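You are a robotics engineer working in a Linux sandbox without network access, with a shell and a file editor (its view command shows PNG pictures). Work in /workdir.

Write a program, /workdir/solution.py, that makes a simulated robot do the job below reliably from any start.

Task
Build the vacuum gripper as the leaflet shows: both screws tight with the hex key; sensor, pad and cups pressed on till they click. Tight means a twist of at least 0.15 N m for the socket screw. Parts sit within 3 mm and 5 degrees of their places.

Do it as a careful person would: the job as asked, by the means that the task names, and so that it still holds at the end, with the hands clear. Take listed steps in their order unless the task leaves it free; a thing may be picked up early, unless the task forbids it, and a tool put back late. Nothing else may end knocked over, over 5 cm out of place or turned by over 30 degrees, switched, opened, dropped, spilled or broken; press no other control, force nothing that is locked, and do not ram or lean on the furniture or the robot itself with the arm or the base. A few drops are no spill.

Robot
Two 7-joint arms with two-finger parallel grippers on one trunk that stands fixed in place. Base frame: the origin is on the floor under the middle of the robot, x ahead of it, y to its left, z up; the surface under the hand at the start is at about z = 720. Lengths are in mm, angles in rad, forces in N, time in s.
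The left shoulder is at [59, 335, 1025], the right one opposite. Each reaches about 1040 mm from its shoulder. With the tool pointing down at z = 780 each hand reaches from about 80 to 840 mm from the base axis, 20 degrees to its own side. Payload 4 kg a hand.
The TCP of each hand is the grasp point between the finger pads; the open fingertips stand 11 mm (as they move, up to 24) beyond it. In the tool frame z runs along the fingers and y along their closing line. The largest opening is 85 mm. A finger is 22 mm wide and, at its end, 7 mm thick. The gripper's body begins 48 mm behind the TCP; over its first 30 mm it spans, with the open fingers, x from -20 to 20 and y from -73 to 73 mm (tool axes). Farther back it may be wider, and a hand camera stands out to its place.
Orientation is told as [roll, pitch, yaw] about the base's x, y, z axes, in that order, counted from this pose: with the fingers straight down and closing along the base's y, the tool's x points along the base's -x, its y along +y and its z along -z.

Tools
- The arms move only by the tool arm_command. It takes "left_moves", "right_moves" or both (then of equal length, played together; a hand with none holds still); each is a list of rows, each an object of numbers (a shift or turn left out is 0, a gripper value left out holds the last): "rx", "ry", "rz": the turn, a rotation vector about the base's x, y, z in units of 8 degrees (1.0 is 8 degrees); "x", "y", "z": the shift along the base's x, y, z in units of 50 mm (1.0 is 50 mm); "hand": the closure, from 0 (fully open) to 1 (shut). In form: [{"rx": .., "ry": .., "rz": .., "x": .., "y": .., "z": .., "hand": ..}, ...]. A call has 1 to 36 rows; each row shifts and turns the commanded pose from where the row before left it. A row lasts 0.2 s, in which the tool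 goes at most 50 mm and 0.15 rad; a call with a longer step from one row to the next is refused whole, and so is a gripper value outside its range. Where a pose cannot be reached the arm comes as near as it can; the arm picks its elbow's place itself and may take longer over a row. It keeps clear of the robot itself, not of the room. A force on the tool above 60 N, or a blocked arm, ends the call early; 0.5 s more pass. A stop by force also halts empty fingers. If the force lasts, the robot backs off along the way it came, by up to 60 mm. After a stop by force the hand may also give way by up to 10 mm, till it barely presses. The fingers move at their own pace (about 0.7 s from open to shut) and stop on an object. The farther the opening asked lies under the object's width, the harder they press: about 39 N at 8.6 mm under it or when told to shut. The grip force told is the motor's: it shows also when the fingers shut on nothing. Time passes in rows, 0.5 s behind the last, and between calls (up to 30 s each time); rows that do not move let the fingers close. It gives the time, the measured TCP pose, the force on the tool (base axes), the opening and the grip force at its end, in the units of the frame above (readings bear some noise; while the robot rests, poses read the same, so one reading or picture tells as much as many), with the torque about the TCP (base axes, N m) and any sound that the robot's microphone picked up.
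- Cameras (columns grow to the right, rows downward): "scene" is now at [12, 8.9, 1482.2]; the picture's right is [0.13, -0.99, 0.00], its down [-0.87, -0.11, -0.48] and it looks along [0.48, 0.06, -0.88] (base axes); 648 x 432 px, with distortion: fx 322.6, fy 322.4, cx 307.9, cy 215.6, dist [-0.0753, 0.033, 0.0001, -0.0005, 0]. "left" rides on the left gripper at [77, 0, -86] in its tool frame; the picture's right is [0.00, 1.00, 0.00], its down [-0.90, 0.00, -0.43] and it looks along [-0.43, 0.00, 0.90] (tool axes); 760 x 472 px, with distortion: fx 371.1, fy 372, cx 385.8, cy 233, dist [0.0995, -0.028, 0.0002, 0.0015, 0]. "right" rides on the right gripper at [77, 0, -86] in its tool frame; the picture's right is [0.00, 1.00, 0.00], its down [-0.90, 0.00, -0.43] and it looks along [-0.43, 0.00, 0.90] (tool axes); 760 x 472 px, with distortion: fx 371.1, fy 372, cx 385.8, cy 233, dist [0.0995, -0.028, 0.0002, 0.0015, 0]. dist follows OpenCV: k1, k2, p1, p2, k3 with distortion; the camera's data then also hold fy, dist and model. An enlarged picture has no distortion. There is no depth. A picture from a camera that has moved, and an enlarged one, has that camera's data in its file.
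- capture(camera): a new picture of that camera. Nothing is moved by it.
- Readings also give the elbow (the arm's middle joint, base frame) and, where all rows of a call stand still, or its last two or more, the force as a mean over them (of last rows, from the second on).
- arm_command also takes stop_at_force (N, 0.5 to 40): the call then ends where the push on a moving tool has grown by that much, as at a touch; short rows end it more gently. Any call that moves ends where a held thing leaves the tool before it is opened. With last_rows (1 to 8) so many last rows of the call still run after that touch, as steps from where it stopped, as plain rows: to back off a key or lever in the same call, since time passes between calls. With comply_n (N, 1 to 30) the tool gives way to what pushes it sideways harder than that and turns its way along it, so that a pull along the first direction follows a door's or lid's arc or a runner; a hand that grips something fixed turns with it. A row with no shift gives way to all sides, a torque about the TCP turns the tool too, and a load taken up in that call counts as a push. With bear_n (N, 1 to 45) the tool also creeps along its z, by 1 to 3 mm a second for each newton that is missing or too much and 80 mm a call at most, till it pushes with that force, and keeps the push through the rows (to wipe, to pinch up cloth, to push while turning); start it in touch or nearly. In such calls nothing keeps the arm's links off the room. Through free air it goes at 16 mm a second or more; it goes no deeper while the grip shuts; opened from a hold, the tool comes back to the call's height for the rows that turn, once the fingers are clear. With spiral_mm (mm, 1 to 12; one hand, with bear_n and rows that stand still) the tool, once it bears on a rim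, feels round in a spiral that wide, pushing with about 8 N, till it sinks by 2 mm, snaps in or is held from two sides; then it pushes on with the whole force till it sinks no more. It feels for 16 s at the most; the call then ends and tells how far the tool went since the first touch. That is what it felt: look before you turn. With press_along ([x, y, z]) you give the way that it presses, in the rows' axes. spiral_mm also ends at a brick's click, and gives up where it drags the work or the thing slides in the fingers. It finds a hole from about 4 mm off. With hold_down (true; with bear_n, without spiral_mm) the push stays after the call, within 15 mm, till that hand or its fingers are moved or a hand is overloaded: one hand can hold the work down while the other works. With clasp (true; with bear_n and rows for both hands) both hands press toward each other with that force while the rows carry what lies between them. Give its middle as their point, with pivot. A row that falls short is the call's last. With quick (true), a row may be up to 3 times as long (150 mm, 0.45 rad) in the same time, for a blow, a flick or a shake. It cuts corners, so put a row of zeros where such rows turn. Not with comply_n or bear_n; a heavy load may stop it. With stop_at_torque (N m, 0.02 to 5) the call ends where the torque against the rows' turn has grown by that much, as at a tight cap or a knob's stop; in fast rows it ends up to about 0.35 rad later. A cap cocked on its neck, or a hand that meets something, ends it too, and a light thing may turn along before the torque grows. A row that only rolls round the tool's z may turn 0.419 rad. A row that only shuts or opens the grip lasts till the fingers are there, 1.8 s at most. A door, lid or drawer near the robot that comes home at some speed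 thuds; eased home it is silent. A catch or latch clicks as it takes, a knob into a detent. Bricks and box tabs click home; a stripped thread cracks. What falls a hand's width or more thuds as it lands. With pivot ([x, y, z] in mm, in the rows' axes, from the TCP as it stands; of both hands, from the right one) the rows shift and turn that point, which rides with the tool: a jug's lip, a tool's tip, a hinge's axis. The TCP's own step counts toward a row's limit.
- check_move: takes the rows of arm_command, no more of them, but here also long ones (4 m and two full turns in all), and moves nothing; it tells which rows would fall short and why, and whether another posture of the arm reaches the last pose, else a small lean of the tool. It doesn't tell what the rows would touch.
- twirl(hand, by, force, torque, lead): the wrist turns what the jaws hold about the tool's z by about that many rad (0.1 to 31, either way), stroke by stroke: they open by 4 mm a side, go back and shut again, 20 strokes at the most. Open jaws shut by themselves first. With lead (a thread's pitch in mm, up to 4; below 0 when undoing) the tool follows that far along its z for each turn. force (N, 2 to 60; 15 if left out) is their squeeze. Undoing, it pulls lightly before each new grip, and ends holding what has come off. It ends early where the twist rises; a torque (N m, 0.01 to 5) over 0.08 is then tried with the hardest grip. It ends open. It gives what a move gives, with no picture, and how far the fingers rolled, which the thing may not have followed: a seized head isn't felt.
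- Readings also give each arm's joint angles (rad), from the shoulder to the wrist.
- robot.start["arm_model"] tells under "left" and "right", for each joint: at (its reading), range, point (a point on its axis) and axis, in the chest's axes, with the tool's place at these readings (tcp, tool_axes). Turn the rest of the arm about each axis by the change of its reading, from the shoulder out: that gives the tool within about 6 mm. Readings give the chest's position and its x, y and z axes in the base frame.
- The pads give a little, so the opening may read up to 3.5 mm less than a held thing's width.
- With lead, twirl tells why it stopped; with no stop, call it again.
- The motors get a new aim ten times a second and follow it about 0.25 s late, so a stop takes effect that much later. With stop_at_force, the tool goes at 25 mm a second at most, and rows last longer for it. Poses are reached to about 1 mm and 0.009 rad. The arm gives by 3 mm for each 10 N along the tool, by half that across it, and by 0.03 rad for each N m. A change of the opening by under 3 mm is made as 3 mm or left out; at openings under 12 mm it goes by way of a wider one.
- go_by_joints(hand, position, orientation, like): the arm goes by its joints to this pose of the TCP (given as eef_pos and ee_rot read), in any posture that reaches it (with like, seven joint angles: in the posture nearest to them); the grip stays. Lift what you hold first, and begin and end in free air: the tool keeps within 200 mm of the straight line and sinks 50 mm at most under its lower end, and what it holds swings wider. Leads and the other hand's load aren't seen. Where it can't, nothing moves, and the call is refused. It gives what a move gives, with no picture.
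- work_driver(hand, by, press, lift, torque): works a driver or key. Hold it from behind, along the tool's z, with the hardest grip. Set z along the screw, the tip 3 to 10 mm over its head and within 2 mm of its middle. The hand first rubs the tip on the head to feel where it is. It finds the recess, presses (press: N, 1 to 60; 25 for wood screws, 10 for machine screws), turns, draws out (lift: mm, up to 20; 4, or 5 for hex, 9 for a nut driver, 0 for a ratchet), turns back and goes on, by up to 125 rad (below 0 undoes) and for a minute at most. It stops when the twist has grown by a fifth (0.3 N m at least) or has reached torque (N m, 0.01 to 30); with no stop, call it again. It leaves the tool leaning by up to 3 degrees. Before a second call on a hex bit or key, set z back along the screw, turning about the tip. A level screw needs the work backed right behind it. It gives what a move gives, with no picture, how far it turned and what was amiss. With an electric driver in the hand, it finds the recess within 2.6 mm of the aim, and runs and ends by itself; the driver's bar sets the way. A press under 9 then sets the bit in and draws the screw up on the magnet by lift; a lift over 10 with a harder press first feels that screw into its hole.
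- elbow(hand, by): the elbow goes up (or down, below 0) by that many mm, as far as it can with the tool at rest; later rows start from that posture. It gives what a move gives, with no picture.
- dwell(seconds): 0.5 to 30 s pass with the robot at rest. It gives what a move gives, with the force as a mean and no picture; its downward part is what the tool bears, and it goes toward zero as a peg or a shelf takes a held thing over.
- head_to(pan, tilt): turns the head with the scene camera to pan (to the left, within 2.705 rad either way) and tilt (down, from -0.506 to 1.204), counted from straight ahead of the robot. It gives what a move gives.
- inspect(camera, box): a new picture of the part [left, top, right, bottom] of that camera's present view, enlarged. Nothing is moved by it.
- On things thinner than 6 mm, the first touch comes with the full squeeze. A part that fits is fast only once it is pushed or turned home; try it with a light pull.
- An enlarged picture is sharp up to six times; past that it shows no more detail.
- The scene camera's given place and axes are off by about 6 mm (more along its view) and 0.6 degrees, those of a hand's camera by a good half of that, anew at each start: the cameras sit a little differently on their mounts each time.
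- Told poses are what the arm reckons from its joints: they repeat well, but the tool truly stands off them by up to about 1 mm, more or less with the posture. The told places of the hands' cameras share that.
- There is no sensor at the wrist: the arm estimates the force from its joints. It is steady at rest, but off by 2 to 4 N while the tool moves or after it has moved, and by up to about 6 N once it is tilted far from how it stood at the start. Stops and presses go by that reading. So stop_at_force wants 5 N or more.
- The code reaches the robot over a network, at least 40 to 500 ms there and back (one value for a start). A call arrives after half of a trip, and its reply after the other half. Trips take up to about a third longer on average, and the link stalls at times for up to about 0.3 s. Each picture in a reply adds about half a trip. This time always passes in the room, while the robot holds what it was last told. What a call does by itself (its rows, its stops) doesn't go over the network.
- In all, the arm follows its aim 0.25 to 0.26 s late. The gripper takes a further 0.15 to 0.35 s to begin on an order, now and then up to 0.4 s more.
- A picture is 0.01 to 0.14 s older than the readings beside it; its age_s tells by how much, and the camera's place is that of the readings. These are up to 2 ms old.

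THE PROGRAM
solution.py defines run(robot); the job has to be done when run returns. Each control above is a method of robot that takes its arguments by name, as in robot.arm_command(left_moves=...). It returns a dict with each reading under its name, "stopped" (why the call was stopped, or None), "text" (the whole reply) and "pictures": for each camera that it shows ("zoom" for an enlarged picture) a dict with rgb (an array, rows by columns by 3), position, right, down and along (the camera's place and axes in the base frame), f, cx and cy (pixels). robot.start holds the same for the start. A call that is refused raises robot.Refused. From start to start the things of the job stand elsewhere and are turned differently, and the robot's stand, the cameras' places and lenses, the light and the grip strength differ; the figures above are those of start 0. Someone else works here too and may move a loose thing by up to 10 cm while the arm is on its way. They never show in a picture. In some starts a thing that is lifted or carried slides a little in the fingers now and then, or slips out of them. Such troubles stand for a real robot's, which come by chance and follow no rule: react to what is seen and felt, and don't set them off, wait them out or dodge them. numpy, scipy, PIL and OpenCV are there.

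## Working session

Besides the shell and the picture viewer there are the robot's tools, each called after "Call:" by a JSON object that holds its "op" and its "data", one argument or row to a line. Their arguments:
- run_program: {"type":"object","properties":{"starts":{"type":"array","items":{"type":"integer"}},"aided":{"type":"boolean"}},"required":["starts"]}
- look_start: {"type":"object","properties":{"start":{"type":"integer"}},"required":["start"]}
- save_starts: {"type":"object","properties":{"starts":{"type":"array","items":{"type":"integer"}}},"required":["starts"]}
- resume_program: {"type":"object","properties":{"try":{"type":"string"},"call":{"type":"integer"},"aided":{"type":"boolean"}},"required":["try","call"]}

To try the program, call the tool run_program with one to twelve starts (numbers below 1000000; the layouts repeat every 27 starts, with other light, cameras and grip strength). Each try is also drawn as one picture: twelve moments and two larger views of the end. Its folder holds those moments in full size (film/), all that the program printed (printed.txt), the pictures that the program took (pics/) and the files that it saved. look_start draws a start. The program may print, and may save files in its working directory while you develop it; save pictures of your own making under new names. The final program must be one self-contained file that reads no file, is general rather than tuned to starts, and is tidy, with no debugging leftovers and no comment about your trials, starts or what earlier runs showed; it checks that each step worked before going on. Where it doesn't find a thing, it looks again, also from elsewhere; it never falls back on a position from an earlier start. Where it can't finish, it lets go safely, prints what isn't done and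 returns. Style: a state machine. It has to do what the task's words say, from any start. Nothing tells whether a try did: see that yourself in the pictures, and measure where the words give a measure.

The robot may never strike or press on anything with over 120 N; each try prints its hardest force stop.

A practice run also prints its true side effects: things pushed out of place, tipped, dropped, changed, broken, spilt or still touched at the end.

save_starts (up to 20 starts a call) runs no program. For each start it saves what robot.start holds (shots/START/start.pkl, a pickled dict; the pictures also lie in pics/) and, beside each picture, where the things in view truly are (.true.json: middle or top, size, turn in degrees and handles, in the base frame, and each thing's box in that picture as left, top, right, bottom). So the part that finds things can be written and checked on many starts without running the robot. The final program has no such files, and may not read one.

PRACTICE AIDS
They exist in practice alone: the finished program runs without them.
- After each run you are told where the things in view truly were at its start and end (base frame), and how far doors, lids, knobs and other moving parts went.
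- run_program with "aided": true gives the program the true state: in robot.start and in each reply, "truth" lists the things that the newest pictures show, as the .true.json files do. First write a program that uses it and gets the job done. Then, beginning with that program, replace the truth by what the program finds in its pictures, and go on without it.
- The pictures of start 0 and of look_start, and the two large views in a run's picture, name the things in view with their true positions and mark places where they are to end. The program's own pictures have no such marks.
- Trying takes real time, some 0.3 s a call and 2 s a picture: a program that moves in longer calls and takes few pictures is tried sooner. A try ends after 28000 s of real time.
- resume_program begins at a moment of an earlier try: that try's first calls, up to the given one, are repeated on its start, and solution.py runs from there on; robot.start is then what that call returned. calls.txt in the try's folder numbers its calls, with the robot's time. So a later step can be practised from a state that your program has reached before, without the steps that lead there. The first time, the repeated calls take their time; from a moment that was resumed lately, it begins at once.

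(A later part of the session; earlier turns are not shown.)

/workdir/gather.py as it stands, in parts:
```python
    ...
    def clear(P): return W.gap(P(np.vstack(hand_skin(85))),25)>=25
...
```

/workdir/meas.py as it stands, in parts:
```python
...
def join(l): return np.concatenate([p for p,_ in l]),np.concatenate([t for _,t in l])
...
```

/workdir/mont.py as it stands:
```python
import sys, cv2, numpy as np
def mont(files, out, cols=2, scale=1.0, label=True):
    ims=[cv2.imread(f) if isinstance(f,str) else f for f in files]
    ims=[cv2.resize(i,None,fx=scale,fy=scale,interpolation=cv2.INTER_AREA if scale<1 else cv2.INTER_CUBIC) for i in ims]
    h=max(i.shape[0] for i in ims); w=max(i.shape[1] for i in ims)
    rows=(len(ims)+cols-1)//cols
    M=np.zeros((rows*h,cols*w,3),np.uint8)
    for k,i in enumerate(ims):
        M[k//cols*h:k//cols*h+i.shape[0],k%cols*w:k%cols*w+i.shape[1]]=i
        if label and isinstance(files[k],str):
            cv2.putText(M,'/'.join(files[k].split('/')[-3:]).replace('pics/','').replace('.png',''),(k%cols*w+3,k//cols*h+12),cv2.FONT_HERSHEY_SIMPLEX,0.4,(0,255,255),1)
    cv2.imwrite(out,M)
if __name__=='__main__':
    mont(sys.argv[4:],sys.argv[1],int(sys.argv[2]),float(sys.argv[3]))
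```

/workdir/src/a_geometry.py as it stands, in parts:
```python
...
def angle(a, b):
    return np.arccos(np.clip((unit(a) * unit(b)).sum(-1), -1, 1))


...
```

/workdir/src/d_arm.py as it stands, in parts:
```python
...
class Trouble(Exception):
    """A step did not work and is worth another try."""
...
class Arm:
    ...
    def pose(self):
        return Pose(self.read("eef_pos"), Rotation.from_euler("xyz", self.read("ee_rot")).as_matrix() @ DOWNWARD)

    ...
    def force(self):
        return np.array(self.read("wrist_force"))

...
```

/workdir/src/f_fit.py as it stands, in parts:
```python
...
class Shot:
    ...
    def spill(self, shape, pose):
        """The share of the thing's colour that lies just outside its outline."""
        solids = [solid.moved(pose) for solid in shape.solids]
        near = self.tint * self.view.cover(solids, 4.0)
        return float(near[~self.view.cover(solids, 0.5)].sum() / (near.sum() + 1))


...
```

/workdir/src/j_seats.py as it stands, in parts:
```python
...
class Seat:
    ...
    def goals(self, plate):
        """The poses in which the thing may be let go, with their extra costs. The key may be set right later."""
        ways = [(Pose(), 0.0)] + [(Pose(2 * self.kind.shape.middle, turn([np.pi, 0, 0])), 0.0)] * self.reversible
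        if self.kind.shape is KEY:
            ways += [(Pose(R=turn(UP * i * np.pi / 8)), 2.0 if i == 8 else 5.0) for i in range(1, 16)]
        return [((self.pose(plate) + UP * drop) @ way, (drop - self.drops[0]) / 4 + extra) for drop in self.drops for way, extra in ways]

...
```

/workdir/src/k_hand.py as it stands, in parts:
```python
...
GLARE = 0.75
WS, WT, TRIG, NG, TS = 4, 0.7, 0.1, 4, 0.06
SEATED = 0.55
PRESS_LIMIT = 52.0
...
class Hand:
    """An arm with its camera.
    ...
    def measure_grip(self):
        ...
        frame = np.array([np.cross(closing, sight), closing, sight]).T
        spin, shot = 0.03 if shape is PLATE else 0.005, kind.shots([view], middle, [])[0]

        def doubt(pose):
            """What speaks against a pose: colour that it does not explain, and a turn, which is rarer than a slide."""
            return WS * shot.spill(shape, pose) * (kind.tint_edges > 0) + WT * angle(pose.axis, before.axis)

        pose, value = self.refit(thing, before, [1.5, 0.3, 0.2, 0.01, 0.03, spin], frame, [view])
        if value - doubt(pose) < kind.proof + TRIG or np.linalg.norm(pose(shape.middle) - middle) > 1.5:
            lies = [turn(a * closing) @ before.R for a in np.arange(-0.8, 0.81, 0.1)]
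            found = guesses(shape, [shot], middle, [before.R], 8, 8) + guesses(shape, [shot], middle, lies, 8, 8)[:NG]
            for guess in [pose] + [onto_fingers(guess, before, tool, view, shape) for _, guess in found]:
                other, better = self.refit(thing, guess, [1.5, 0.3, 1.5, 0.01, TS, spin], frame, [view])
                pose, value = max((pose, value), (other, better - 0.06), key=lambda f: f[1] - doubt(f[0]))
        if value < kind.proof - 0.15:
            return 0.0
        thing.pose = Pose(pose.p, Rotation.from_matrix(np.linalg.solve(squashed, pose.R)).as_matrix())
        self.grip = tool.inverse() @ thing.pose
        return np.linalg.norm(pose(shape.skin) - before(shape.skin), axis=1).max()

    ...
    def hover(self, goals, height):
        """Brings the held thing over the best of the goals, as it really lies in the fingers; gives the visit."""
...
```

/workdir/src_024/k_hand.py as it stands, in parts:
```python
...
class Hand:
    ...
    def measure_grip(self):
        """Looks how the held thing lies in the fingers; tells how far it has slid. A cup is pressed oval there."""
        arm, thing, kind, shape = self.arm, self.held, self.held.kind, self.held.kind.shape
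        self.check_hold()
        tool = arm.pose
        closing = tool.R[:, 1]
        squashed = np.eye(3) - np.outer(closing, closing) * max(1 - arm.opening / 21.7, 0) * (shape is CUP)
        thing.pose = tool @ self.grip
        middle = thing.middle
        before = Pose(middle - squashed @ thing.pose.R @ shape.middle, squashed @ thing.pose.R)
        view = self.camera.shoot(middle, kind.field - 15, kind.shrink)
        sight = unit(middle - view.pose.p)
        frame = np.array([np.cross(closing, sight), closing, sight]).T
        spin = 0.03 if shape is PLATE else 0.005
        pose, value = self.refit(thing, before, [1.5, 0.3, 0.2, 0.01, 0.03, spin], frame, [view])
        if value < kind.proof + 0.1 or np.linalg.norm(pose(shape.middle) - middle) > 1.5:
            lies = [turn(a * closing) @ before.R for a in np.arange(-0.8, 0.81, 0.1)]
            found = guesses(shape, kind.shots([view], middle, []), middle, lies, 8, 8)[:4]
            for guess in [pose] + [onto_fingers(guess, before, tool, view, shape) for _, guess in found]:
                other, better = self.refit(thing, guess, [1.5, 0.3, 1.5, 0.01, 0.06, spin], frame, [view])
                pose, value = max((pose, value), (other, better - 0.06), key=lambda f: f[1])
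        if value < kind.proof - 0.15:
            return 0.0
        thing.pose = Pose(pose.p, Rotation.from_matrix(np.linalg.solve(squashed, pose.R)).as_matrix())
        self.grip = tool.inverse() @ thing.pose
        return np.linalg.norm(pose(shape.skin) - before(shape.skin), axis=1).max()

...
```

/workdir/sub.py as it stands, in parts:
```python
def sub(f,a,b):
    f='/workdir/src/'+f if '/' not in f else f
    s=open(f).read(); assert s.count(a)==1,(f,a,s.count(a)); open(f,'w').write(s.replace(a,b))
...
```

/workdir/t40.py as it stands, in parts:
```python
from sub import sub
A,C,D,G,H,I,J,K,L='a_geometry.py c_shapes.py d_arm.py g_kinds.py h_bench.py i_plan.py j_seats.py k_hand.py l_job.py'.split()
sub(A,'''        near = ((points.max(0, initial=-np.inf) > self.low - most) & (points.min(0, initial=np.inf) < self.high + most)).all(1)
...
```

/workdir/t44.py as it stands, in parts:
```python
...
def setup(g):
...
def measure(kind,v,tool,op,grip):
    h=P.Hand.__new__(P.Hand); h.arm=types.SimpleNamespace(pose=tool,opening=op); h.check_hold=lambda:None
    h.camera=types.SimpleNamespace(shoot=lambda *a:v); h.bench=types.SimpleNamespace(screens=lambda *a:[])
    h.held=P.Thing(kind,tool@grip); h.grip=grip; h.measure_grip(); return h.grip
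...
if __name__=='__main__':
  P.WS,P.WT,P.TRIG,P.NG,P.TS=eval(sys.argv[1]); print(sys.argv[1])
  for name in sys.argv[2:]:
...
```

```bash
cd /workdir && python3 - <<'EOF'
from sub import *
sub('k_hand.py','WS, WT, TRIG, NG, TS = 4, 0.7, 0.1, 4, 0.06\n','')
sub('k_hand.py','''            return WS * shot.spill(shape, pose) * (kind.tint_edges > 0) + WT * angle(pose.axis, before.axis)
''','''            spill = shot.spill(shape, pose) if kind.round and kind.tint_edges else 0.0
            return 4 * spill + angle(pose.axis, before.axis)
''')
sub('k_hand.py','kind.proof + TRIG','kind.proof + 0.1')
sub('k_hand.py','lies, 8, 8)[:NG]','lies, 8, 8)[:4]')
sub('k_hand.py','0.01, TS, spin]','0.01, 0.06, spin]')
sub('/workdir/t44.py',"P.WS,P.WT,P.TRIG,P.NG,P.TS=eval(sys.argv[1]); print(sys.argv[1])","pass")
EOF
python3 t44.py - gasket plate sensor | sed 's/([-0-9., ]*)://g'; awk 'length>120{print FILENAME": "FNR}' src/*.py; diff -ru src_024 src; (timeout 550 python3 -u mock.py 016_start3 260 3 0.12 2>&1 | tail -15)
```

```text
gasket oblique n=  9  1 0.2 |  0 0.3 |  0 0.3 |  1 1.1 |  0 0.9 |  7 1.6 |  0 1.2
plate  oblique n=  3  0 0.0 |  0 0.3 |  0 0.1 |  0 0.0 |  0 0.1 |  0 0.0 |  0 0.0
sensor end-on  n= 18  0 0.1 |  5 0.5 |  0 0.3 | 10 5.3 | 18 4.9 |  1 0.2 |  1 0.1
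sensor oblique n=  3  0 0.3 |  3 1.9 |  2 1.5 |  3 4.3 |  3 4.0 |  2 1.7 |  3 1.7
diff -ru src_024/f_fit.py src/f_fit.py
--- src_024/f_fit.py	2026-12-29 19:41:30.648047585 +0000
+++ src/f_fit.py	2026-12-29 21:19:40.238038404 +0000
@@ -35,6 +35,12 @@
         points = points[self.shows(points)]
         return float(sample(self.tint, self.view.project(points)[None]).mean()) if len(points) > 5 else None
 
+    def spill(self, shape, pose):
+        """The share of the thing's colour that lies just outside its outline."""
+        solids = [solid.moved(pose) for solid in shape.solids]
+        near = self.tint * self.view.cover(solids, 4.0)
+        return float(near[~self.view.cover(solids, 0.5)].sum() / (near.sum() + 1))
+
 
 def nearest_edges(tone, pixels, normals, span):
     """For each pixel: how far along its normal the picture's edge lies, and how clear that edge is (0 to 1)."""
diff -ru src_024/h_bench.py src/h_bench.py
--- src_024/h_bench.py	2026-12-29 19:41:30.648097130 +0000
+++ src/h_bench.py	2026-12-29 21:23:48.010733586 +0000
@@ -79,6 +79,12 @@
     def of_kind(self, kind):
         return [thing for thing in self.things if thing.kind is kind]
 
+    def alike(self, kind):
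+        """The known solids that look like a thing of this kind."""
+        brasswork = [s.moved(plate.pose) for plate in self.of_kind(KINDS["plate"]) for s in BRASSWORK]
+        return ([s for thing in self.of_kind(kind) for s in thing.solids] + brasswork * (kind.colour is yellow)
+                + self.fixed(BOLTS + [STAND_LABEL]) * (kind.colour is wiry))
+
 
 def find_stand(view):
     """The stand's rough place in a picture of the whole bench, by the pattern that the grey bases make."""
@@ -125,9 +131,9 @@
 def spots(kind, view, bench, thorough):
     """Places in the view where the kind's colour shows; unless thorough, not on any known thing."""
     scale = view.scale(view.on_level(view.size / 2, TABLE))
-    others = [thing for thing in bench.things if thorough and thing.kind is not kind]
-    known = view.hand + bench.screens(*others) + bench.fixed(BOLTS + [STAND_LABEL]) * (kind.colour is wiry)
-    mask = np.uint8((kind.colour(view, scale) > 0.5) & ~view.cover(known, 2.0))
+    others = [s for thing in bench.things if thorough and thing.kind is not kind for s in thing.solids]
+    known = view.cover(bench.screens(), 2.0) & ~view.cover(others, 2.0) | view.cover(view.hand + bench.alike(kind), 2.0)
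+    mask = np.uint8((kind.colour(view, scale) > 0.5) & ~known)
     disc = cv2.getStructuringElement(cv2.MORPH_ELLIPSE, (int(kind.grain * scale) | 1,) * 2)
     mask = cv2.morphologyEx(cv2.morphologyEx(mask, cv2.MORPH_CLOSE, disc), cv2.MORPH_OPEN, disc)
     _, _, stats, centres = cv2.connectedComponentsWithStats(mask)
diff -ru src_024/k_hand.py src/k_hand.py
--- src_024/k_hand.py	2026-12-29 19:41:30.648180867 +0000
+++ src/k_hand.py	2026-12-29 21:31:33.090871841 +0000
@@ -159,14 +159,20 @@
         view = self.camera.shoot(middle, kind.field - 15, kind.shrink)
         sight = unit(middle - view.pose.p)
         frame = np.array([np.cross(closing, sight), closing, sight]).T
-        spin = 0.03 if shape is PLATE else 0.005
+        spin, shot = 0.03 if shape is PLATE else 0.005, kind.shots([view], middle, [])[0]
+
+        def doubt(pose):
+            """What speaks against a pose: colour that it does not explain, and a turn, which is rarer than a slide."""
+            spill = shot.spill(shape, pose) if kind.round and kind.tint_edges else 0.0
+            return 4 * spill + angle(pose.axis, before.axis)
+
         pose, value = self.refit(thing, before, [1.5, 0.3, 0.2, 0.01, 0.03, spin], frame, [view])
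-        if value < kind.proof + 0.1 or np.linalg.norm(pose(shape.middle) - middle) > 1.5:
+        if value - doubt(pose) < kind.proof + 0.1 or np.linalg.norm(pose(shape.middle) - middle) > 1.5:
             lies = [turn(a * closing) @ before.R for a in np.arange(-0.8, 0.81, 0.1)]
-            found = guesses(shape, kind.shots([view], middle, []), middle, lies, 8, 8)[:4]
+            found = guesses(shape, [shot], middle, [before.R], 8, 8) + guesses(shape, [shot], middle, lies, 8, 8)[:4]
             for guess in [pose] + [onto_fingers(guess, before, tool, view, shape) for _, guess in found]:
                 other, better = self.refit(thing, guess, [1.5, 0.3, 1.5, 0.01, 0.06, spin], frame, [view])
-                pose, value = max((pose, value), (other, better - 0.06), key=lambda f: f[1])
+                pose, value = max((pose, value), (other, better - 0.06), key=lambda f: f[1] - doubt(f[0]))
         if value < kind.proof - 0.15:
             return 0.0
         thing.pose = Pose(pose.p, Rotation.from_matrix(np.linalg.solve(squashed, pose.R)).as_matrix())
@@ -311,14 +317,19 @@
         self.let_go()
 
     def put_aside(self):
-        """Lays the held thing on a free spot or, failing that, lowers it where it is till it touches something."""
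+        """Lays the held thing on a free spot or, failing that, lowers it there as it is till something touches."""
+        arm = self.arm
         for _ in range(3):
             try:
                 return self.lay_down(resting_poses(self.bench, self.held))
             except Trouble:
                 if not self.held or not self.still_holds():
                     raise
-        self.arm.approach(self.arm.pose + UP * (TABLE - self.arm.pose.p[2]))
+        room = self.held.kind.shape.radius + 70
+        spot = self.bench.bare_spot(self.held, arm.side, room)
+        with contextlib.suppress(Trouble):
+            self.travel(Pose(spot + UP * room, arm.leaning(spot)))
+        arm.approach(arm.pose + UP * (TABLE - arm.pose.p[2]))
         return self.let_go()
 
     def insert(self, seat):
[79 433s] pick: the screw is not seen where it was
[117 433s] lay_down: the fingers have closed further on the part
[275 433s] pick: the spring is not seen where it was
[291 433s] pick: the fingers did not get the spring
[302 433s] pick: the spring is not seen where it was
[313 433s] pick: the spring is not seen where it was
[443 433s] pick: the collar is not seen where it was
[469 433s] pick: the collar is not seen where it was
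[546 433s] fasten: the cup at (50, -50) did not click
[607 433s] The gripper is built.
```

```bash
cd /workdir && cat > t46.py <<'EOF'
from t44 import *
from mont import mont
np.set_printoptions(precision=1,suppress=True)
ims=[]
refit=P.Hand.refit; log=[]
def rf(h,thing,pose,*a):
    p,val=refit(h,thing,pose,*a); log.append((p,val)); return p,val
P.Hand.refit=rf
for name in ('gasket',):
    L=[g for g in G if g['kind']==name and max(map(abs,g['err']))<2 and g['mid'][2]>790 and min(g['tilt'],180-g['tilt'])<5 and g['d']<3][::3]
    for g in L:
        kind,v,tool,op,grip=setup(g); log.clear(); r=measure(kind,v,tool,op,grip); b=tool@grip
        print(g['run'],g['err'],g['d'],'->',tool.R@(r.p-grip.p),' '.join('%.2f/%.1f/%.0f'%(val,np.linalg.norm(p.p-b.p),np.degrees(P.angle(p.axis,b.axis))) for p,val in log))
EOF
python3 t46.py
```

```text
021_start12 [0.9, -0.6, -0.9] 1.58 -> [0.1 0.  0. ] 0.90/0.1/0
021_start15 [0.7, 0.4, 0.1] 0.66 -> [ 0.1 -0.  -0.1] 0.95/0.1/0
021_start27 [0.9, 0.2, 0.5] 2.01 -> [ 0.1  0.  -0.1] 0.72/0.1/1
021_start35 [0.4, 0.3, -0.7] 1.63 -> [ 1.5 -0.   0.9] 0.57/0.8/2 0.65/1.8/1 0.67/1.8/1 0.67/1.8/1 0.65/1.7/2 0.47/1.1/11 0.66/1.8/1
021_start42 [0.2, -0.7, -0.1] 1.39 -> [ 0.5  0.1 -0.4] 0.63/0.6/2
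022_start28 [0.1, -0.5, -1.6] 2.49 -> [-0.4 -0.   0.3] 0.66/0.5/2
022_start31 [0.5, 0.3, 0.4] 0.28 -> [ 0.1 -0.   0. ] 0.98/0.1/0
022_start34 [0.5, 0.4, 0.1] 1.78 -> [ 0.5  0.1 -0.4] 0.63/0.6/2
022_start46 [-0.2, -0.5, -0.6] 1.56 -> [ 0.2 -0.  -0. ] 0.64/0.2/1
```

```bash
cd /workdir && cat wrapper.py && cat prog.py && sed -n 1,200p dev.py | cut -c1-220; cat lg
```

```text
import sys
sys.path.insert(0,'/workdir')
import dev
def run(robot): dev.run(robot)
import os
os.environ['OMP_NUM_THREADS']='1'; os.environ['OPENBLAS_NUM_THREADS']='1'
import glob as _g
for _f in sorted(_g.glob('/workdir/src/*.py')): exec(compile(open(_f).read(),_f,'exec'))
"""Dev harness: tracing, pictures, checkpoints."""
import os,sys,time,pickle,glob,traceback,io
import prog as P
import numpy as np, cv2
cv2.setNumThreads(1)
np.set_printoptions(precision=1,suppress=True,linewidth=200)
NAMES={'suction cup':'cup','guide collar':'collar','cell sensor':'sensor','flange gasket':'gasket','lifting pad':'pad','socket screw':'screw','stem spring':'spring','gripper plate':'plate'}
class S: n=0; t=0.; depth=0; log=None; truth=None; job=None; rb=None; stop=None
def log(*a):
    S.log.write(f'{S.n:4d} {S.t:6.1f} '+'  '*S.depth+' '.join(fmt(x) for x in a)+'\n'); S.log.flush()
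def fmt(x):
    if isinstance(x,str): return x
    if isinstance(x,P.Pose):
        return f'<{x.p[0]:.1f} {x.p[1]:.1f} {x.p[2]:.1f} t{np.degrees(x.tilt):.0f}@{np.degrees(np.arctan2(x.axis[1],x.axis[0])):.0f} y{np.degrees(x.yaw):.0f}>'
    if isinstance(x,P.Thing): return x.kind.name+str(x.middle)
    if isinstance(x,(P.Kind,P.Seat,P.Arm)): return x.name
    if isinstance(x,P.Hand): return x.arm.name[0].upper()
    if isinstance(x,P.Visit): return f'({x.arm.name} at {fmt(x.pose)} tool {fmt(x.tool)} w{x.hold.width} way{len(x.way)})'
    if isinstance(x,(float,np.floating)): return f'{x:.2f}'
    if isinstance(x,np.ndarray): return str(x) if x.size<8 else f'arr{len(x)}'
    if isinstance(x,(list,tuple)): return '['+' '.join(fmt(y) for y in x)+']' if len(x)<5 else f'list{len(x)}'
    if isinstance(x,P.View): return f'v{getattr(x,"n","")}'
    if isinstance(x,(P.Job,P.Bench)): return ''
    if callable(x): return x.__name__
    return str(x)[:40]
def trace(owner,name,enter=True,after=None):
    f=getattr(owner,name)
    def g(*a,**k):
        head=name+' '+' '.join(fmt(x) for x in a)+''.join(f' {n}={fmt(v)}' for n,v in k.items())
        if enter: log(head)
        S.depth+=1; t0=time.process_time()
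        try: r=f(*a,**k)
        except BaseException as e:
            S.depth-=1; log('!!',name,type(e).__name__,str(e)); raise
        S.depth-=1
        x=after(r,*a,**k) if after else ''
        if not enter: log(head,'->',r,x or '',f'cpu{time.process_time()-t0:.1f}' if time.process_time()-t0>1 else '')
        elif r is not None or x: log('=',name,r,x or '')
        return r
    g.__name__=name; setattr(owner,name,g)
def image(view,up=1): return cv2.resize(np.clip(255*(np.maximum(view.tone[...,::-1]**2-4,0)/330)**0.7,0,255).astype(np.uint8),None,fx=up,fy=up,interpolation=cv2.INTER_CUBIC)
def overlay(tag,views,shape,pose,text=''):
    ims=[]
    for v in views[:3]:
        up=760/v.size[0]; im=image(v,up)
        if pose is not None:
            for u in P.Shot(v,pose.p,shape.radius).edges(shape,pose)[1]:
                u=(u+0.5)*up-0.5; cv2.circle(im,(int(u[0]*16),int(u[1]*16)),16,(0,255,255),-1,cv2.LINE_AA,4)
        ims.append(im)
    im=np.hstack(ims); cv2.putText(im,f'{S.n} {tag} {text}',(5,28),0,0.9,(0,255,0),2)
    cv2.imwrite(f'o{S.n:04d}_{tag}.jpg',im,[1,80])
def near_truth(kind,middle):
    T=[t for t in S.truth or [] if NAMES.get(t['name'])==kind.name]
    if not T: return ''
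    t=min(T,key=lambda t:np.linalg.norm(middle-t['centre'])); return f"err{middle-t['centre']} tilt{t['tilt']}"
class Robot:
    def __init__(s,robot): s._r=robot; s.start=robot.start; s.Refused=robot.Refused
    def __getattr__(s,name):
        f=getattr(s._r,name)
        def g(**k):
            S.n+=1
            r=f(**k); S.t=r.get('time_s',S.t)
            if r.get('truth'): S.truth=r['truth']
            extra=[l for l in r['text'].split('\n') if l.startswith(('heard','stopped','turned'))]
            if name=='inspect':
                S.last=r['pictures']['zoom']
                if os.path.exists('/workdir/KEEP'):
                    p=dict(S.last); p.pop('rgb'); a=[h.arm for h in S.job.hands if h.arm.name==k['camera']]; p['tool']=[(x.pose.p,x.pose.R,x.opening) for x in a]; p['camera']=k['camera']; pickle.dump(p,open(f'p{S.n:04d}.
            elif name not in('arm_command','dwell') or extra or 'spiral_mm' in k:
                h=k.get('hand') or ('left' if 'left_moves' in k else 'right')
                log('   .',name,{a:b for a,b in k.items() if 'moves' not in a}.__repr__(),'|'.join(extra)[:230],np.array(r[h+'_eef_pos']),'F',np.array(r[h+'_wrist_force']))
                if name=='work_driver' or 'spiral_mm' in k: log('   .',[l for l in r['text'].split('\n') if not l.startswith(('left_','right_','chest','head','time'))].__repr__())
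            return r
        return g
def constants():
    C={('kind',n):k for n,k in P.KINDS.items()}; C.update({('seat',i):s for i,s in enumerate(P.SEATS+[P.KEY_SEAT])})
    C.update({('hold',n,i):h for n,H in P.HOLDS.items() for i,h in enumerate(H)}); C.update({('need',n,i):h for n,H in P.HOLDS_IN_NEED.items() for i,h in enumerate(H)}); C[('robot',)]=S.rb; return C
def save(job,path):
    ids={id(v):k for k,v in constants().items() if v is not None}
    class Pk(pickle.Pickler):
        def persistent_id(s,o): return ids.get(id(o))
    for h in job.hands: h.arm.reply={k:v for k,v in h.arm.reply.items() if k!='pictures'}
    Pk(open(path,'wb')).dump((S.n,S.t,job))
class OldVisit:
    def __new__(c,*a): return P.Visit(*a) if len(a)==6 else P.Visit(*a[:4],a[3].width+9,a[4])
def restore(path):
    C=constants()
    class U(pickle.Unpickler):
        def persistent_load(s,i): return C[i]
        def find_class(s,m,n):
            return OldVisit if n=='Visit' else super().find_class(m,n)
    return U(open(path,'rb')).load()
def upgrade(job):
    job.__dict__.setdefault('hand',job.right); job.__dict__.setdefault('headway',0); job.__dict__.setdefault('presses',0); job.__dict__.setdefault('rounds',0)
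    for h in job.hands: h.__dict__.setdefault('visit',None); h.__dict__.pop('hold',None)
    for h in job.hands: h.arm.__dict__.setdefault('tried',[])
    for t in job.bench.things if job.bench else []: t.__dict__.setdefault('sunk',0.); t.__dict__.setdefault('misses',0); t.__dict__.setdefault('drives',0)
    return job
def install():
    J,H,A=P.Job,P.Hand,P.Arm
    choose=J.choose
    def chk(job):
        save(job,f'ck{S.n:04d}.pkl')
        if S.stop and S.stop(job): return None
        return choose(job)
    J.choose=chk
    for n in 'find_bench calibrate survey choose look_again pick lay_down insert check fasten fetch_key tighten inspect recover finish search make_sure unblock push'.split():
        if hasattr(J,n): trace(J,n)
    trace(J,'will_be_shut_in',False)
    for n in 'pick hover lay_down insert press drive push put_aside'.split(): trace(H,n)
    trace(J,'return_key'); trace(H,'still_holds',False,lambda r,h:f'op{h.arm.opening} gf{h.arm.read("grip_force")}')
    trace(H,'measure_key',False,lambda r,h:fmt(h.grip))
    fit=P.fit
    def ft(shape,pose,shots,*a,**k):
        r=fit(shape,pose,shots,*a,**k)
        if shape is P.KEY_TIP: log('tip',r[1],S.job.right.arm.pose.local(r[0].p)); overlay('tip',[shots[0].view],shape,r[0],f'{r[1]:.2f}')
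        return r
    P.fit=ft
    trace(H,'lower',False)
    trace(H,'calibrate',False,lambda r,h,*a:fmt(h.stand)+str(h.camera.error))
    trace(H,'locate',False,lambda r,h,kind,*a:near_truth(kind,r(kind.shape.middle)) if r else '')
    trace(H,'measure_grip',False,lambda r,h:fmt(h.grip)+' '+fmt(h.held)+' op'+fmt(h.arm.opening)+' '+near_truth(h.held.kind,h.held.middle))
    trace(H,'measure_work',False,lambda r,h:fmt(h.plate))
    trace(H,'pressing_pose',False); trace(H,'measure_screw',False,lambda r,h,s:fmt(h.grip))
    trace(H,'let_go',False,lambda r,h:'')
    trace(A,'feel',False,lambda r,a,g,*x,**k:f'at{a.pose.p} F{a.force} op{a.opening}')
    trace(A,'settle',False,lambda r,a,g,*x,**k:f'off{a.pose.p-g.p}')
    trace(A,'set_width',False,lambda r,a,w:f'op{a.opening} gf{a.read("grip_force")} F{a.force}')
    trace(A,'go',False,lambda r,a,*x,**k:f'q{np.array(a.read("joint angles"))}')
    trace(P,'plan',False); trace(P,'plan_push',False)
    shoot=P.Camera.shoot
    def sh(c,*a,**k):
        v=shoot(c,*a,**k); v.n=S.n; S.view=v; return v
    P.Camera.shoot=sh
    refit=H.refit
    def rf(h,thing,pose,slack,frame=np.eye(3),views=None,**k):
        r=refit(h,thing,pose,slack,frame,views,**k); m=thing.kind.shape.middle
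        log('refit',thing.kind,r[1],'moved',r[0](m)-pose(m),f'turned{np.degrees(P.Rotation.from_matrix(r[0].R@pose.R.T).magnitude()):.1f}',near_truth(thing.kind,r[0](m)))
        overlay(thing.kind.name,views or [S.view],thing.kind.shape,r[0],f'{r[1]:.2f}'); return r
    H.refit=rf
    rec=P.recognise
    def rc(kind,views,place,*a,**k):
        r=rec(kind,views,place,*a,**k)
        if not k.get('quick'):
            log('recognise',kind,views,place,'->',*r); overlay('find_'+kind.name,views,kind.shape,r[0],f'{r[1]:.2f}')
        return r
    P.recognise=rc
    trace(P,'sightings',False,lambda r,*a:''.join(f'\n{S.n} {S.t:.0f} seen {k.name}: '+' '.join(f'{v:.2f}{p[:2].round()}' for v,p in s) for k,s in r.items()))
    scan=J.scan
    def sc(*a,**k):
        ims=[]
        for v in scan(*a,**k):
            ims.append(cv2.resize(image(v),(380,236),interpolation=cv2.INTER_AREA)); yield v
        log('scan',len(ims),'views')
        ims+=[ims[0]*0]*(-len(ims)%4) if ims else []
        if ims: cv2.imwrite(f'o{S.n:04d}_scan.jpg',np.vstack([np.hstack(ims[i:i+4]) for i in range(0,len(ims),4)]),[1,85])
    J.scan=sc
    def pr(*a):
        print(f'[{S.n} {S.t:.0f}s]',*a); log('PRINT',*a)
    P.print=pr
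def run(robot,stop=None,resume=None):
    S.log=open('log.txt','w'); S.rb=Robot(robot); S.stop=stop; S.truth=robot.start.get('truth'); install(); t0=time.time()
    try:
        if robot.start['time_s']>0:
            for f in sorted(glob.glob('/workdir/runs/*/ck*.pkl'),reverse=True):
                try: n,t,job=restore(f)
                except Exception: continue
                if abs(t-robot.start['time_s'])<0.6 and all(np.linalg.norm(np.array(robot.start[h.arm.name+'_eef_pos'])-h.arm.pose.p)<3 for h in job.hands): break
            else: raise SystemExit('no checkpoint')
            S.n=n; log('resumed',f)
            for h in job.hands: h.arm.reply=robot.start
            upgrade(job)
            job.find_bench=job.choose
            if resume: resume(job)
        else: job=P.Job(S.rb)
        S.job=job; job.run()
    except Exception:
        log(traceback.format_exc()); print(traceback.format_exc()[-900:])
    print(f'calls {S.n} sim {S.t:.0f} real {time.time()-t0:.0f} cpu {time.process_time():.0f} MB {__import__("resource").getrusage(0).ru_maxrss//1024}')
#!/bin/bash
# lg run from to [width]
awk -v a=$2 -v b=$3 '$1>=a && $1<=b' runs/$1/log.txt | grep -v -E " go | = |will_be_shut_in|\[\] -> \[|let_go|measure_work|   \. \[| recognise | sightings |  hover |  pick | choose | recover |!! " | sed -E 's/ +/ /g; s/(plan|unblock) \[left right\] /\1 /; s/ \[\[<.*\]\] / .. /' | awk '{k=$3 $4 $5; if(k!=p || $3!="plan")print; p=k}' | cut -c1-${4:-150}
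```

```bash
cd /workdir && cp solution.py solution_024.py && cat > solution.py <<'EOF'
import sys
sys.path.insert(0,'/workdir')
import dev, prog as P
seen=set(); force=[False]
insert,lay_down,let_go=P.Hand.insert,P.Hand.lay_down,P.Hand.let_go
def ins(h,seat):
    if seat.kind.name not in seen and seat is not P.KEY_SEAT:
        seen.add(seat.kind.name); h.hover(seat.goals(h.plate),seat.entry-seat.drops[0]+22); force[0]=True
        raise P.Trouble('forced '+seat.kind.name)
    return insert(h,seat)
def ld(h,poses):
    if force[0]: raise P.Trouble('forced')
    return lay_down(h,poses)
def lg(h):
    force[0]=False; return let_go(h)
P.Hand.insert,P.Hand.lay_down,P.Hand.let_go=ins,ld,lg
def run(robot): dev.run(robot)
EOF
rm -f KEEP
```

```text
(no output)
```

Call:
{"op": "run_program", "data": {
  "starts": [3,5,8,19],
  "aided": true
}}

```text
start 3: the program ran to its end; ended at 2637 s after 1292 calls; force stops 0; side effects: none; picture: runs/025_start3/film.png
truly, at the start (base frame, mm): flange gasket middle [525.0, -280.0, 736.0], turned -90.0 degrees; gripper plate middle [625.0, -223.0, 750.0], turned 32.0 degrees; stem spring middle [582.0, 91.0, 734.0], turned -19.0 degrees; guide collar middle [712.0, 44.0, 728.0], turned -92.0 degrees; stem spring middle [568.0, 279.0, 728.0], turned -35.0 degrees; guide collar middle [641.0, 30.0, 729.0], turned -177.0 degrees; stem spring middle [506.0, -20.0, 728.0], turned -177.0 degrees; guide collar middle [493.0, -133.0, 725.0], turned -109.0 degrees; stem spring middle [549.0, 126.0, 734.0], turned 153.0 degrees; guide collar middle [587.0, 157.0, 731.0], turned -162.0 degrees; lifting pad middle [723.0, 210.0, 737.0], turned -88.0 degrees; cell sensor middle [484.0, 18.0, 728.0], turned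 -176.0 degrees; socket screw middle [654.0, -512.0, 725.0], turned -10.0 degrees; socket screw middle [489.0, -370.0, 725.0], turned 172.0 degrees; suction cup middle [373.0, 52.0, 729.0], turned -155.0 degrees; suction cup middle [529.0, 83.0, 735.0], turned 46.0 degrees
truly, at the end (base frame, mm): flange gasket middle [595.0, -80.0, 767.0], turned -90.0 degrees; gripper plate middle [595.0, -81.0, 790.0], turned -91.0 degrees; stem spring middle [645.0, -130.0, 785.0], turned -96.0 degrees; guide collar middle [646.0, -30.0, 798.0], turned -84.0 degrees; stem spring middle [545.0, -129.0, 785.0], turned -60.0 degrees; guide collar middle [546.0, -29.0, 798.0], turned -150.0 degrees; stem spring middle [645.0, -30.0, 785.0], turned -136.0 degrees; guide collar middle [644.0, -130.0, 798.0], turned -82.0 degrees; stem spring middle [545.0, -29.0, 785.0], turned 160.0 degrees; guide collar middle [544.0, -129.0, 798.0], turned 177.0 degrees; lifting pad middle [595.0, -80.0, 803.0], turned -84.0 degrees; cell sensor middle [595.0, -133.0, 782.0], turned 88.0 degrees; socket screw middle [574.0, -80.0, 770.0], turned 44.0 degrees; suction cup middle [546.0, -29.0, 813.0], turned -180.0 degrees; suction cup middle [646.0, -30.0, 813.0], turned -12.0 degrees; suction cup middle [645.0, -130.0, 813.0], turned -114.0 degrees
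[317 551s] insert: forced gasket
[332 580s] pick: the gasket is not seen where it was
[351 615s] pick: the fingers did not get the gasket
[417 756s] insert: forced plate
[485 900s] insert: forced screw
[562 1042s] check: the screw at (-21, 0) does not sit right
[725 1773s] insert: forced sensor
[818 1935s] insert: forced pad
[886 2045s] insert: forced spring
[988 2203s] insert: forced collar
[1095 2368s] insert: forced cup
[1292 2637s] The gripper is built.
calls 1292 sim 2637 real 2945 cpu 204 MB 184

start 5: the program ran to its end; ended at 2492 s after 1135 calls; force stops 0; side effects: none; picture: runs/025_start5/film.png
truly, at the start (base frame, mm): flange gasket middle [517.0, -126.0, 736.0], turned -92.0 degrees; gripper plate middle [645.0, -43.0, 752.0], turned -121.0 degrees; stem spring middle [533.0, 145.0, 728.0], turned 9.0 degrees; guide collar middle [448.0, -7.0, 725.0], turned -122.0 degrees; stem spring middle [476.0, 416.0, 728.0], turned -63.0 degrees; guide collar middle [668.0, 411.0, 725.0], turned -109.0 degrees; stem spring middle [669.0, 458.0, 728.0], turned 146.0 degrees; guide collar middle [325.0, 183.0, 725.0], turned 147.0 degrees; stem spring middle [631.0, 301.0, 734.0], turned 81.0 degrees; guide collar middle [627.0, 463.0, 725.0], turned 112.0 degrees; lifting pad middle [546.0, 253.0, 739.0], turned 96.0 degrees; cell sensor middle [752.0, 309.0, 728.0], turned 123.0 degrees; socket screw middle [666.0, -290.0, 725.0], turned 138.0 degrees; socket screw middle [430.0, -146.0, 725.0], turned -57.0 degrees; suction cup middle [460.0, 312.0, 729.0], turned -101.0 degrees; suction cup middle [654.0, 158.0, 729.0], turned -169.0 degrees
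truly, at the end (base frame, mm): flange gasket middle [595.0, 70.0, 767.0], turned -90.0 degrees; gripper plate middle [596.0, 69.0, 790.0], turned -90.0 degrees; stem spring middle [646.0, 21.0, 785.0], turned 9.0 degrees; guide collar middle [646.0, 121.0, 798.0], turned -108.0 degrees; stem spring middle [546.0, 120.0, 785.0], turned -94.0 degrees; guide collar middle [546.0, 121.0, 798.0], turned -135.0 degrees; stem spring middle [546.0, 20.0, 785.0], turned 84.0 degrees; guide collar middle [645.0, 21.0, 798.0], turned 118.0 degrees; stem spring middle [646.0, 121.0, 785.0], turned 118.0 degrees; guide collar middle [546.0, 21.0, 798.0], turned 66.0 degrees; lifting pad middle [596.0, 71.0, 803.0], turned 73.0 degrees; cell sensor middle [596.0, 18.0, 782.0], turned -50.0 degrees; suction cup middle [546.0, 21.0, 813.0], turned 175.0 degrees; suction cup middle [646.0, 21.0, 813.0], turned -133.0 degrees; suction cup middle [646.0, 121.0, 813.0], turned 164.0 degrees; suction cup middle [546.0, 121.0, 813.0], turned -19.0 degrees
[311 579s] insert: forced gasket
[354 668s] insert: forced plate
[418 807s] insert: forced screw
[576 1558s] insert: forced sensor
[644 1681s] insert: forced pad
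[709 1794s] insert: forced spring
[821 1988s] insert: forced collar
[936 2187s] insert: forced cup
[1135 2491s] The gripper is built.
calls 1135 sim 2491 real 2707 cpu 157 MB 181

start 8: the program ran to its end; ended at 2790 s after 1569 calls; force stops 0; side effects: none; picture: runs/025_start8/film.png
truly, at the start (base frame, mm): flange gasket middle [525.0, -230.0, 736.0], turned -90.0 degrees; gripper plate middle [616.0, -146.0, 746.0], turned -169.0 degrees; stem spring middle [452.0, 225.0, 728.0], turned -57.0 degrees; guide collar middle [707.0, 23.0, 725.0], turned 120.0 degrees; stem spring middle [524.0, 338.0, 728.0], turned -52.0 degrees; guide collar middle [359.0, 71.0, 725.0], turned -31.0 degrees; stem spring middle [513.0, -81.0, 728.0], turned 0.0 degrees; guide collar middle [670.0, 254.0, 731.0], turned 108.0 degrees; stem spring middle [406.0, -160.0, 728.0], turned 64.0 degrees; guide collar middle [431.0, -41.0, 725.0], turned 177.0 degrees; lifting pad middle [496.0, -19.0, 733.0], turned 76.0 degrees; cell sensor middle [498.0, 56.0, 728.0], turned 71.0 degrees; socket screw middle [662.0, -303.0, 729.0], turned -55.0 degrees; socket screw middle [512.0, -299.0, 729.0], turned -135.0 degrees; suction cup middle [664.0, 103.0, 735.0], turned 103.0 degrees; suction cup middle [526.0, 120.0, 735.0], turned 161.0 degrees
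truly, at the end (base frame, mm): flange gasket middle [595.0, -30.0, 767.0], turned -90.0 degrees; gripper plate middle [595.0, -32.0, 790.0], turned -90.0 degrees; stem spring middle [645.0, 20.0, 785.0], turned -80.0 degrees; guide collar middle [545.0, -80.0, 798.0], turned 63.0 degrees; stem spring middle [545.0, -80.0, 785.0], turned -111.0 degrees; guide collar middle [545.0, 20.0, 798.0], turned -59.0 degrees; stem spring middle [544.0, 20.0, 785.0], turned -21.0 degrees; guide collar middle [644.0, 21.0, 798.0], turned 132.0 degrees; stem spring middle [644.0, -80.0, 785.0], turned 68.0 degrees; guide collar middle [645.0, -79.0, 798.0], turned -165.0 degrees; lifting pad middle [595.0, -30.0, 803.0], turned 72.0 degrees; cell sensor middle [595.0, -83.0, 782.0], turned 107.0 degrees; socket screw middle [616.0, -30.0, 770.0], turned -31.0 degrees; socket screw middle [574.0, -30.0, 770.0], turned -165.0 degrees; suction cup middle [645.0, -80.0, 813.0], turned 74.0 degrees; suction cup middle [644.0, 20.0, 813.0], turned 147.0 degrees
[315 487s] insert: forced gasket
[337 528s] pick: the fingers did not get the gasket
[351 546s] pick: the fingers did not get the gasket
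[370 582s] pick: the fingers did not get the gasket
[386 603s] pick: the fingers did not get the gasket
[429 696s] pick: the fingers did not get the gasket
[446 724s] pick: the fingers did not get the gasket
[466 760s] pick: the fingers did not get the gasket
[482 792s] pick: the fingers did not get the gasket
[541 913s] insert: forced plate
[556 954s] pick: the plate is not seen where it was
[610 1060s] insert: forced screw
[655 1143s] lay_down: the fingers have closed further on the part
[701 1211s] tighten: the fingers have closed further on the part
[805 1614s] tighten: the key has slid in the fingers
[957 1981s] insert: forced sensor
[1022 2073s] pick: the pad is not seen where it was
[1040 2096s] insert: forced pad
[1106 2184s] insert: forced spring
[1228 2360s] insert: forced collar
[1242 2380s] pick: the collar is not seen where it was
[1348 2521s] insert: forced cup
[1569 2790s] The gripper is built.
calls 1569 sim 2790 real 3184 cpu 313 MB 323

start 19: the program ran to its end; ended at 2422 s after 1287 calls; force stops 0; side effects: none; picture: runs/025_start19/film.png
truly, at the start (base frame, mm): flange gasket middle [657.0, -283.0, 734.0], turned -89.0 degrees; gripper plate middle [751.0, -169.0, 748.0], turned 12.0 degrees; stem spring middle [795.0, 288.0, 728.0], turned -63.0 degrees; guide collar middle [646.0, -73.0, 733.0], turned 7.0 degrees; stem spring middle [458.0, 115.0, 728.0], turned 148.0 degrees; guide collar middle [856.0, 269.0, 725.0], turned -101.0 degrees; stem spring middle [592.0, 78.0, 734.0], turned 66.0 degrees; guide collar middle [771.0, 146.0, 731.0], turned -23.0 degrees; stem spring middle [661.0, 285.0, 728.0], turned -101.0 degrees; guide collar middle [513.0, 153.0, 725.0], turned -8.0 degrees; lifting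 pad middle [692.0, 45.0, 739.0], turned -142.0 degrees; cell sensor middle [558.0, -172.0, 728.0], turned -2.0 degrees; socket screw middle [576.0, -449.0, 725.0], turned 99.0 degrees; socket screw middle [598.0, -216.0, 731.0], turned 166.0 degrees; suction cup middle [824.0, 85.0, 729.0], turned -53.0 degrees; suction cup middle [546.0, 114.0, 729.0], turned -87.0 degrees
truly, at the end (base frame, mm): flange gasket middle [695.0, -80.0, 767.0], turned -90.0 degrees; gripper plate middle [695.0, -81.0, 790.0], turned -90.0 degrees; stem spring middle [645.0, -130.0, 785.0], turned -94.0 degrees; guide collar middle [745.0, -29.0, 798.0], turned 107.0 degrees; stem spring middle [744.0, -30.0, 785.0], turned 117.0 degrees; guide collar middle [645.0, -130.0, 798.0], turned -145.0 degrees; stem spring middle [745.0, -129.0, 785.0], turned 150.0 degrees; guide collar middle [745.0, -129.0, 798.0], turned -56.0 degrees; stem spring middle [644.0, -30.0, 785.0], turned -130.0 degrees; guide collar middle [644.0, -30.0, 798.0], turned -38.0 degrees; lifting pad middle [695.0, -80.0, 803.0], turned -163.0 degrees; cell sensor middle [695.0, -133.0, 782.0], turned -112.0 degrees; socket screw middle [674.0, -80.0, 770.0], turned -177.0 degrees; suction cup middle [644.0, -30.0, 813.0], turned -72.0 degrees; suction cup middle [645.0, -130.0, 813.0], turned 0.0 degrees; suction cup middle [745.0, -129.0, 813.0], turned -5.0 degrees
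[330 539s] insert: forced gasket
[350 575s] pick: the fingers have closed further on the part
[410 683s] insert: forced plate
[454 758s] insert: forced screw
[653 1466s] insert: forced sensor
[717 1569s] insert: forced pad
[769 1638s] pick: the spring is not seen where it was
[802 1696s] insert: forced spring
[925 1873s] insert: forced collar
[1028 2031s] insert: forced cup
[1287 2422s] The gripper is built.
calls 1287 sim 2422 real 2703 cpu 189 MB 180
```

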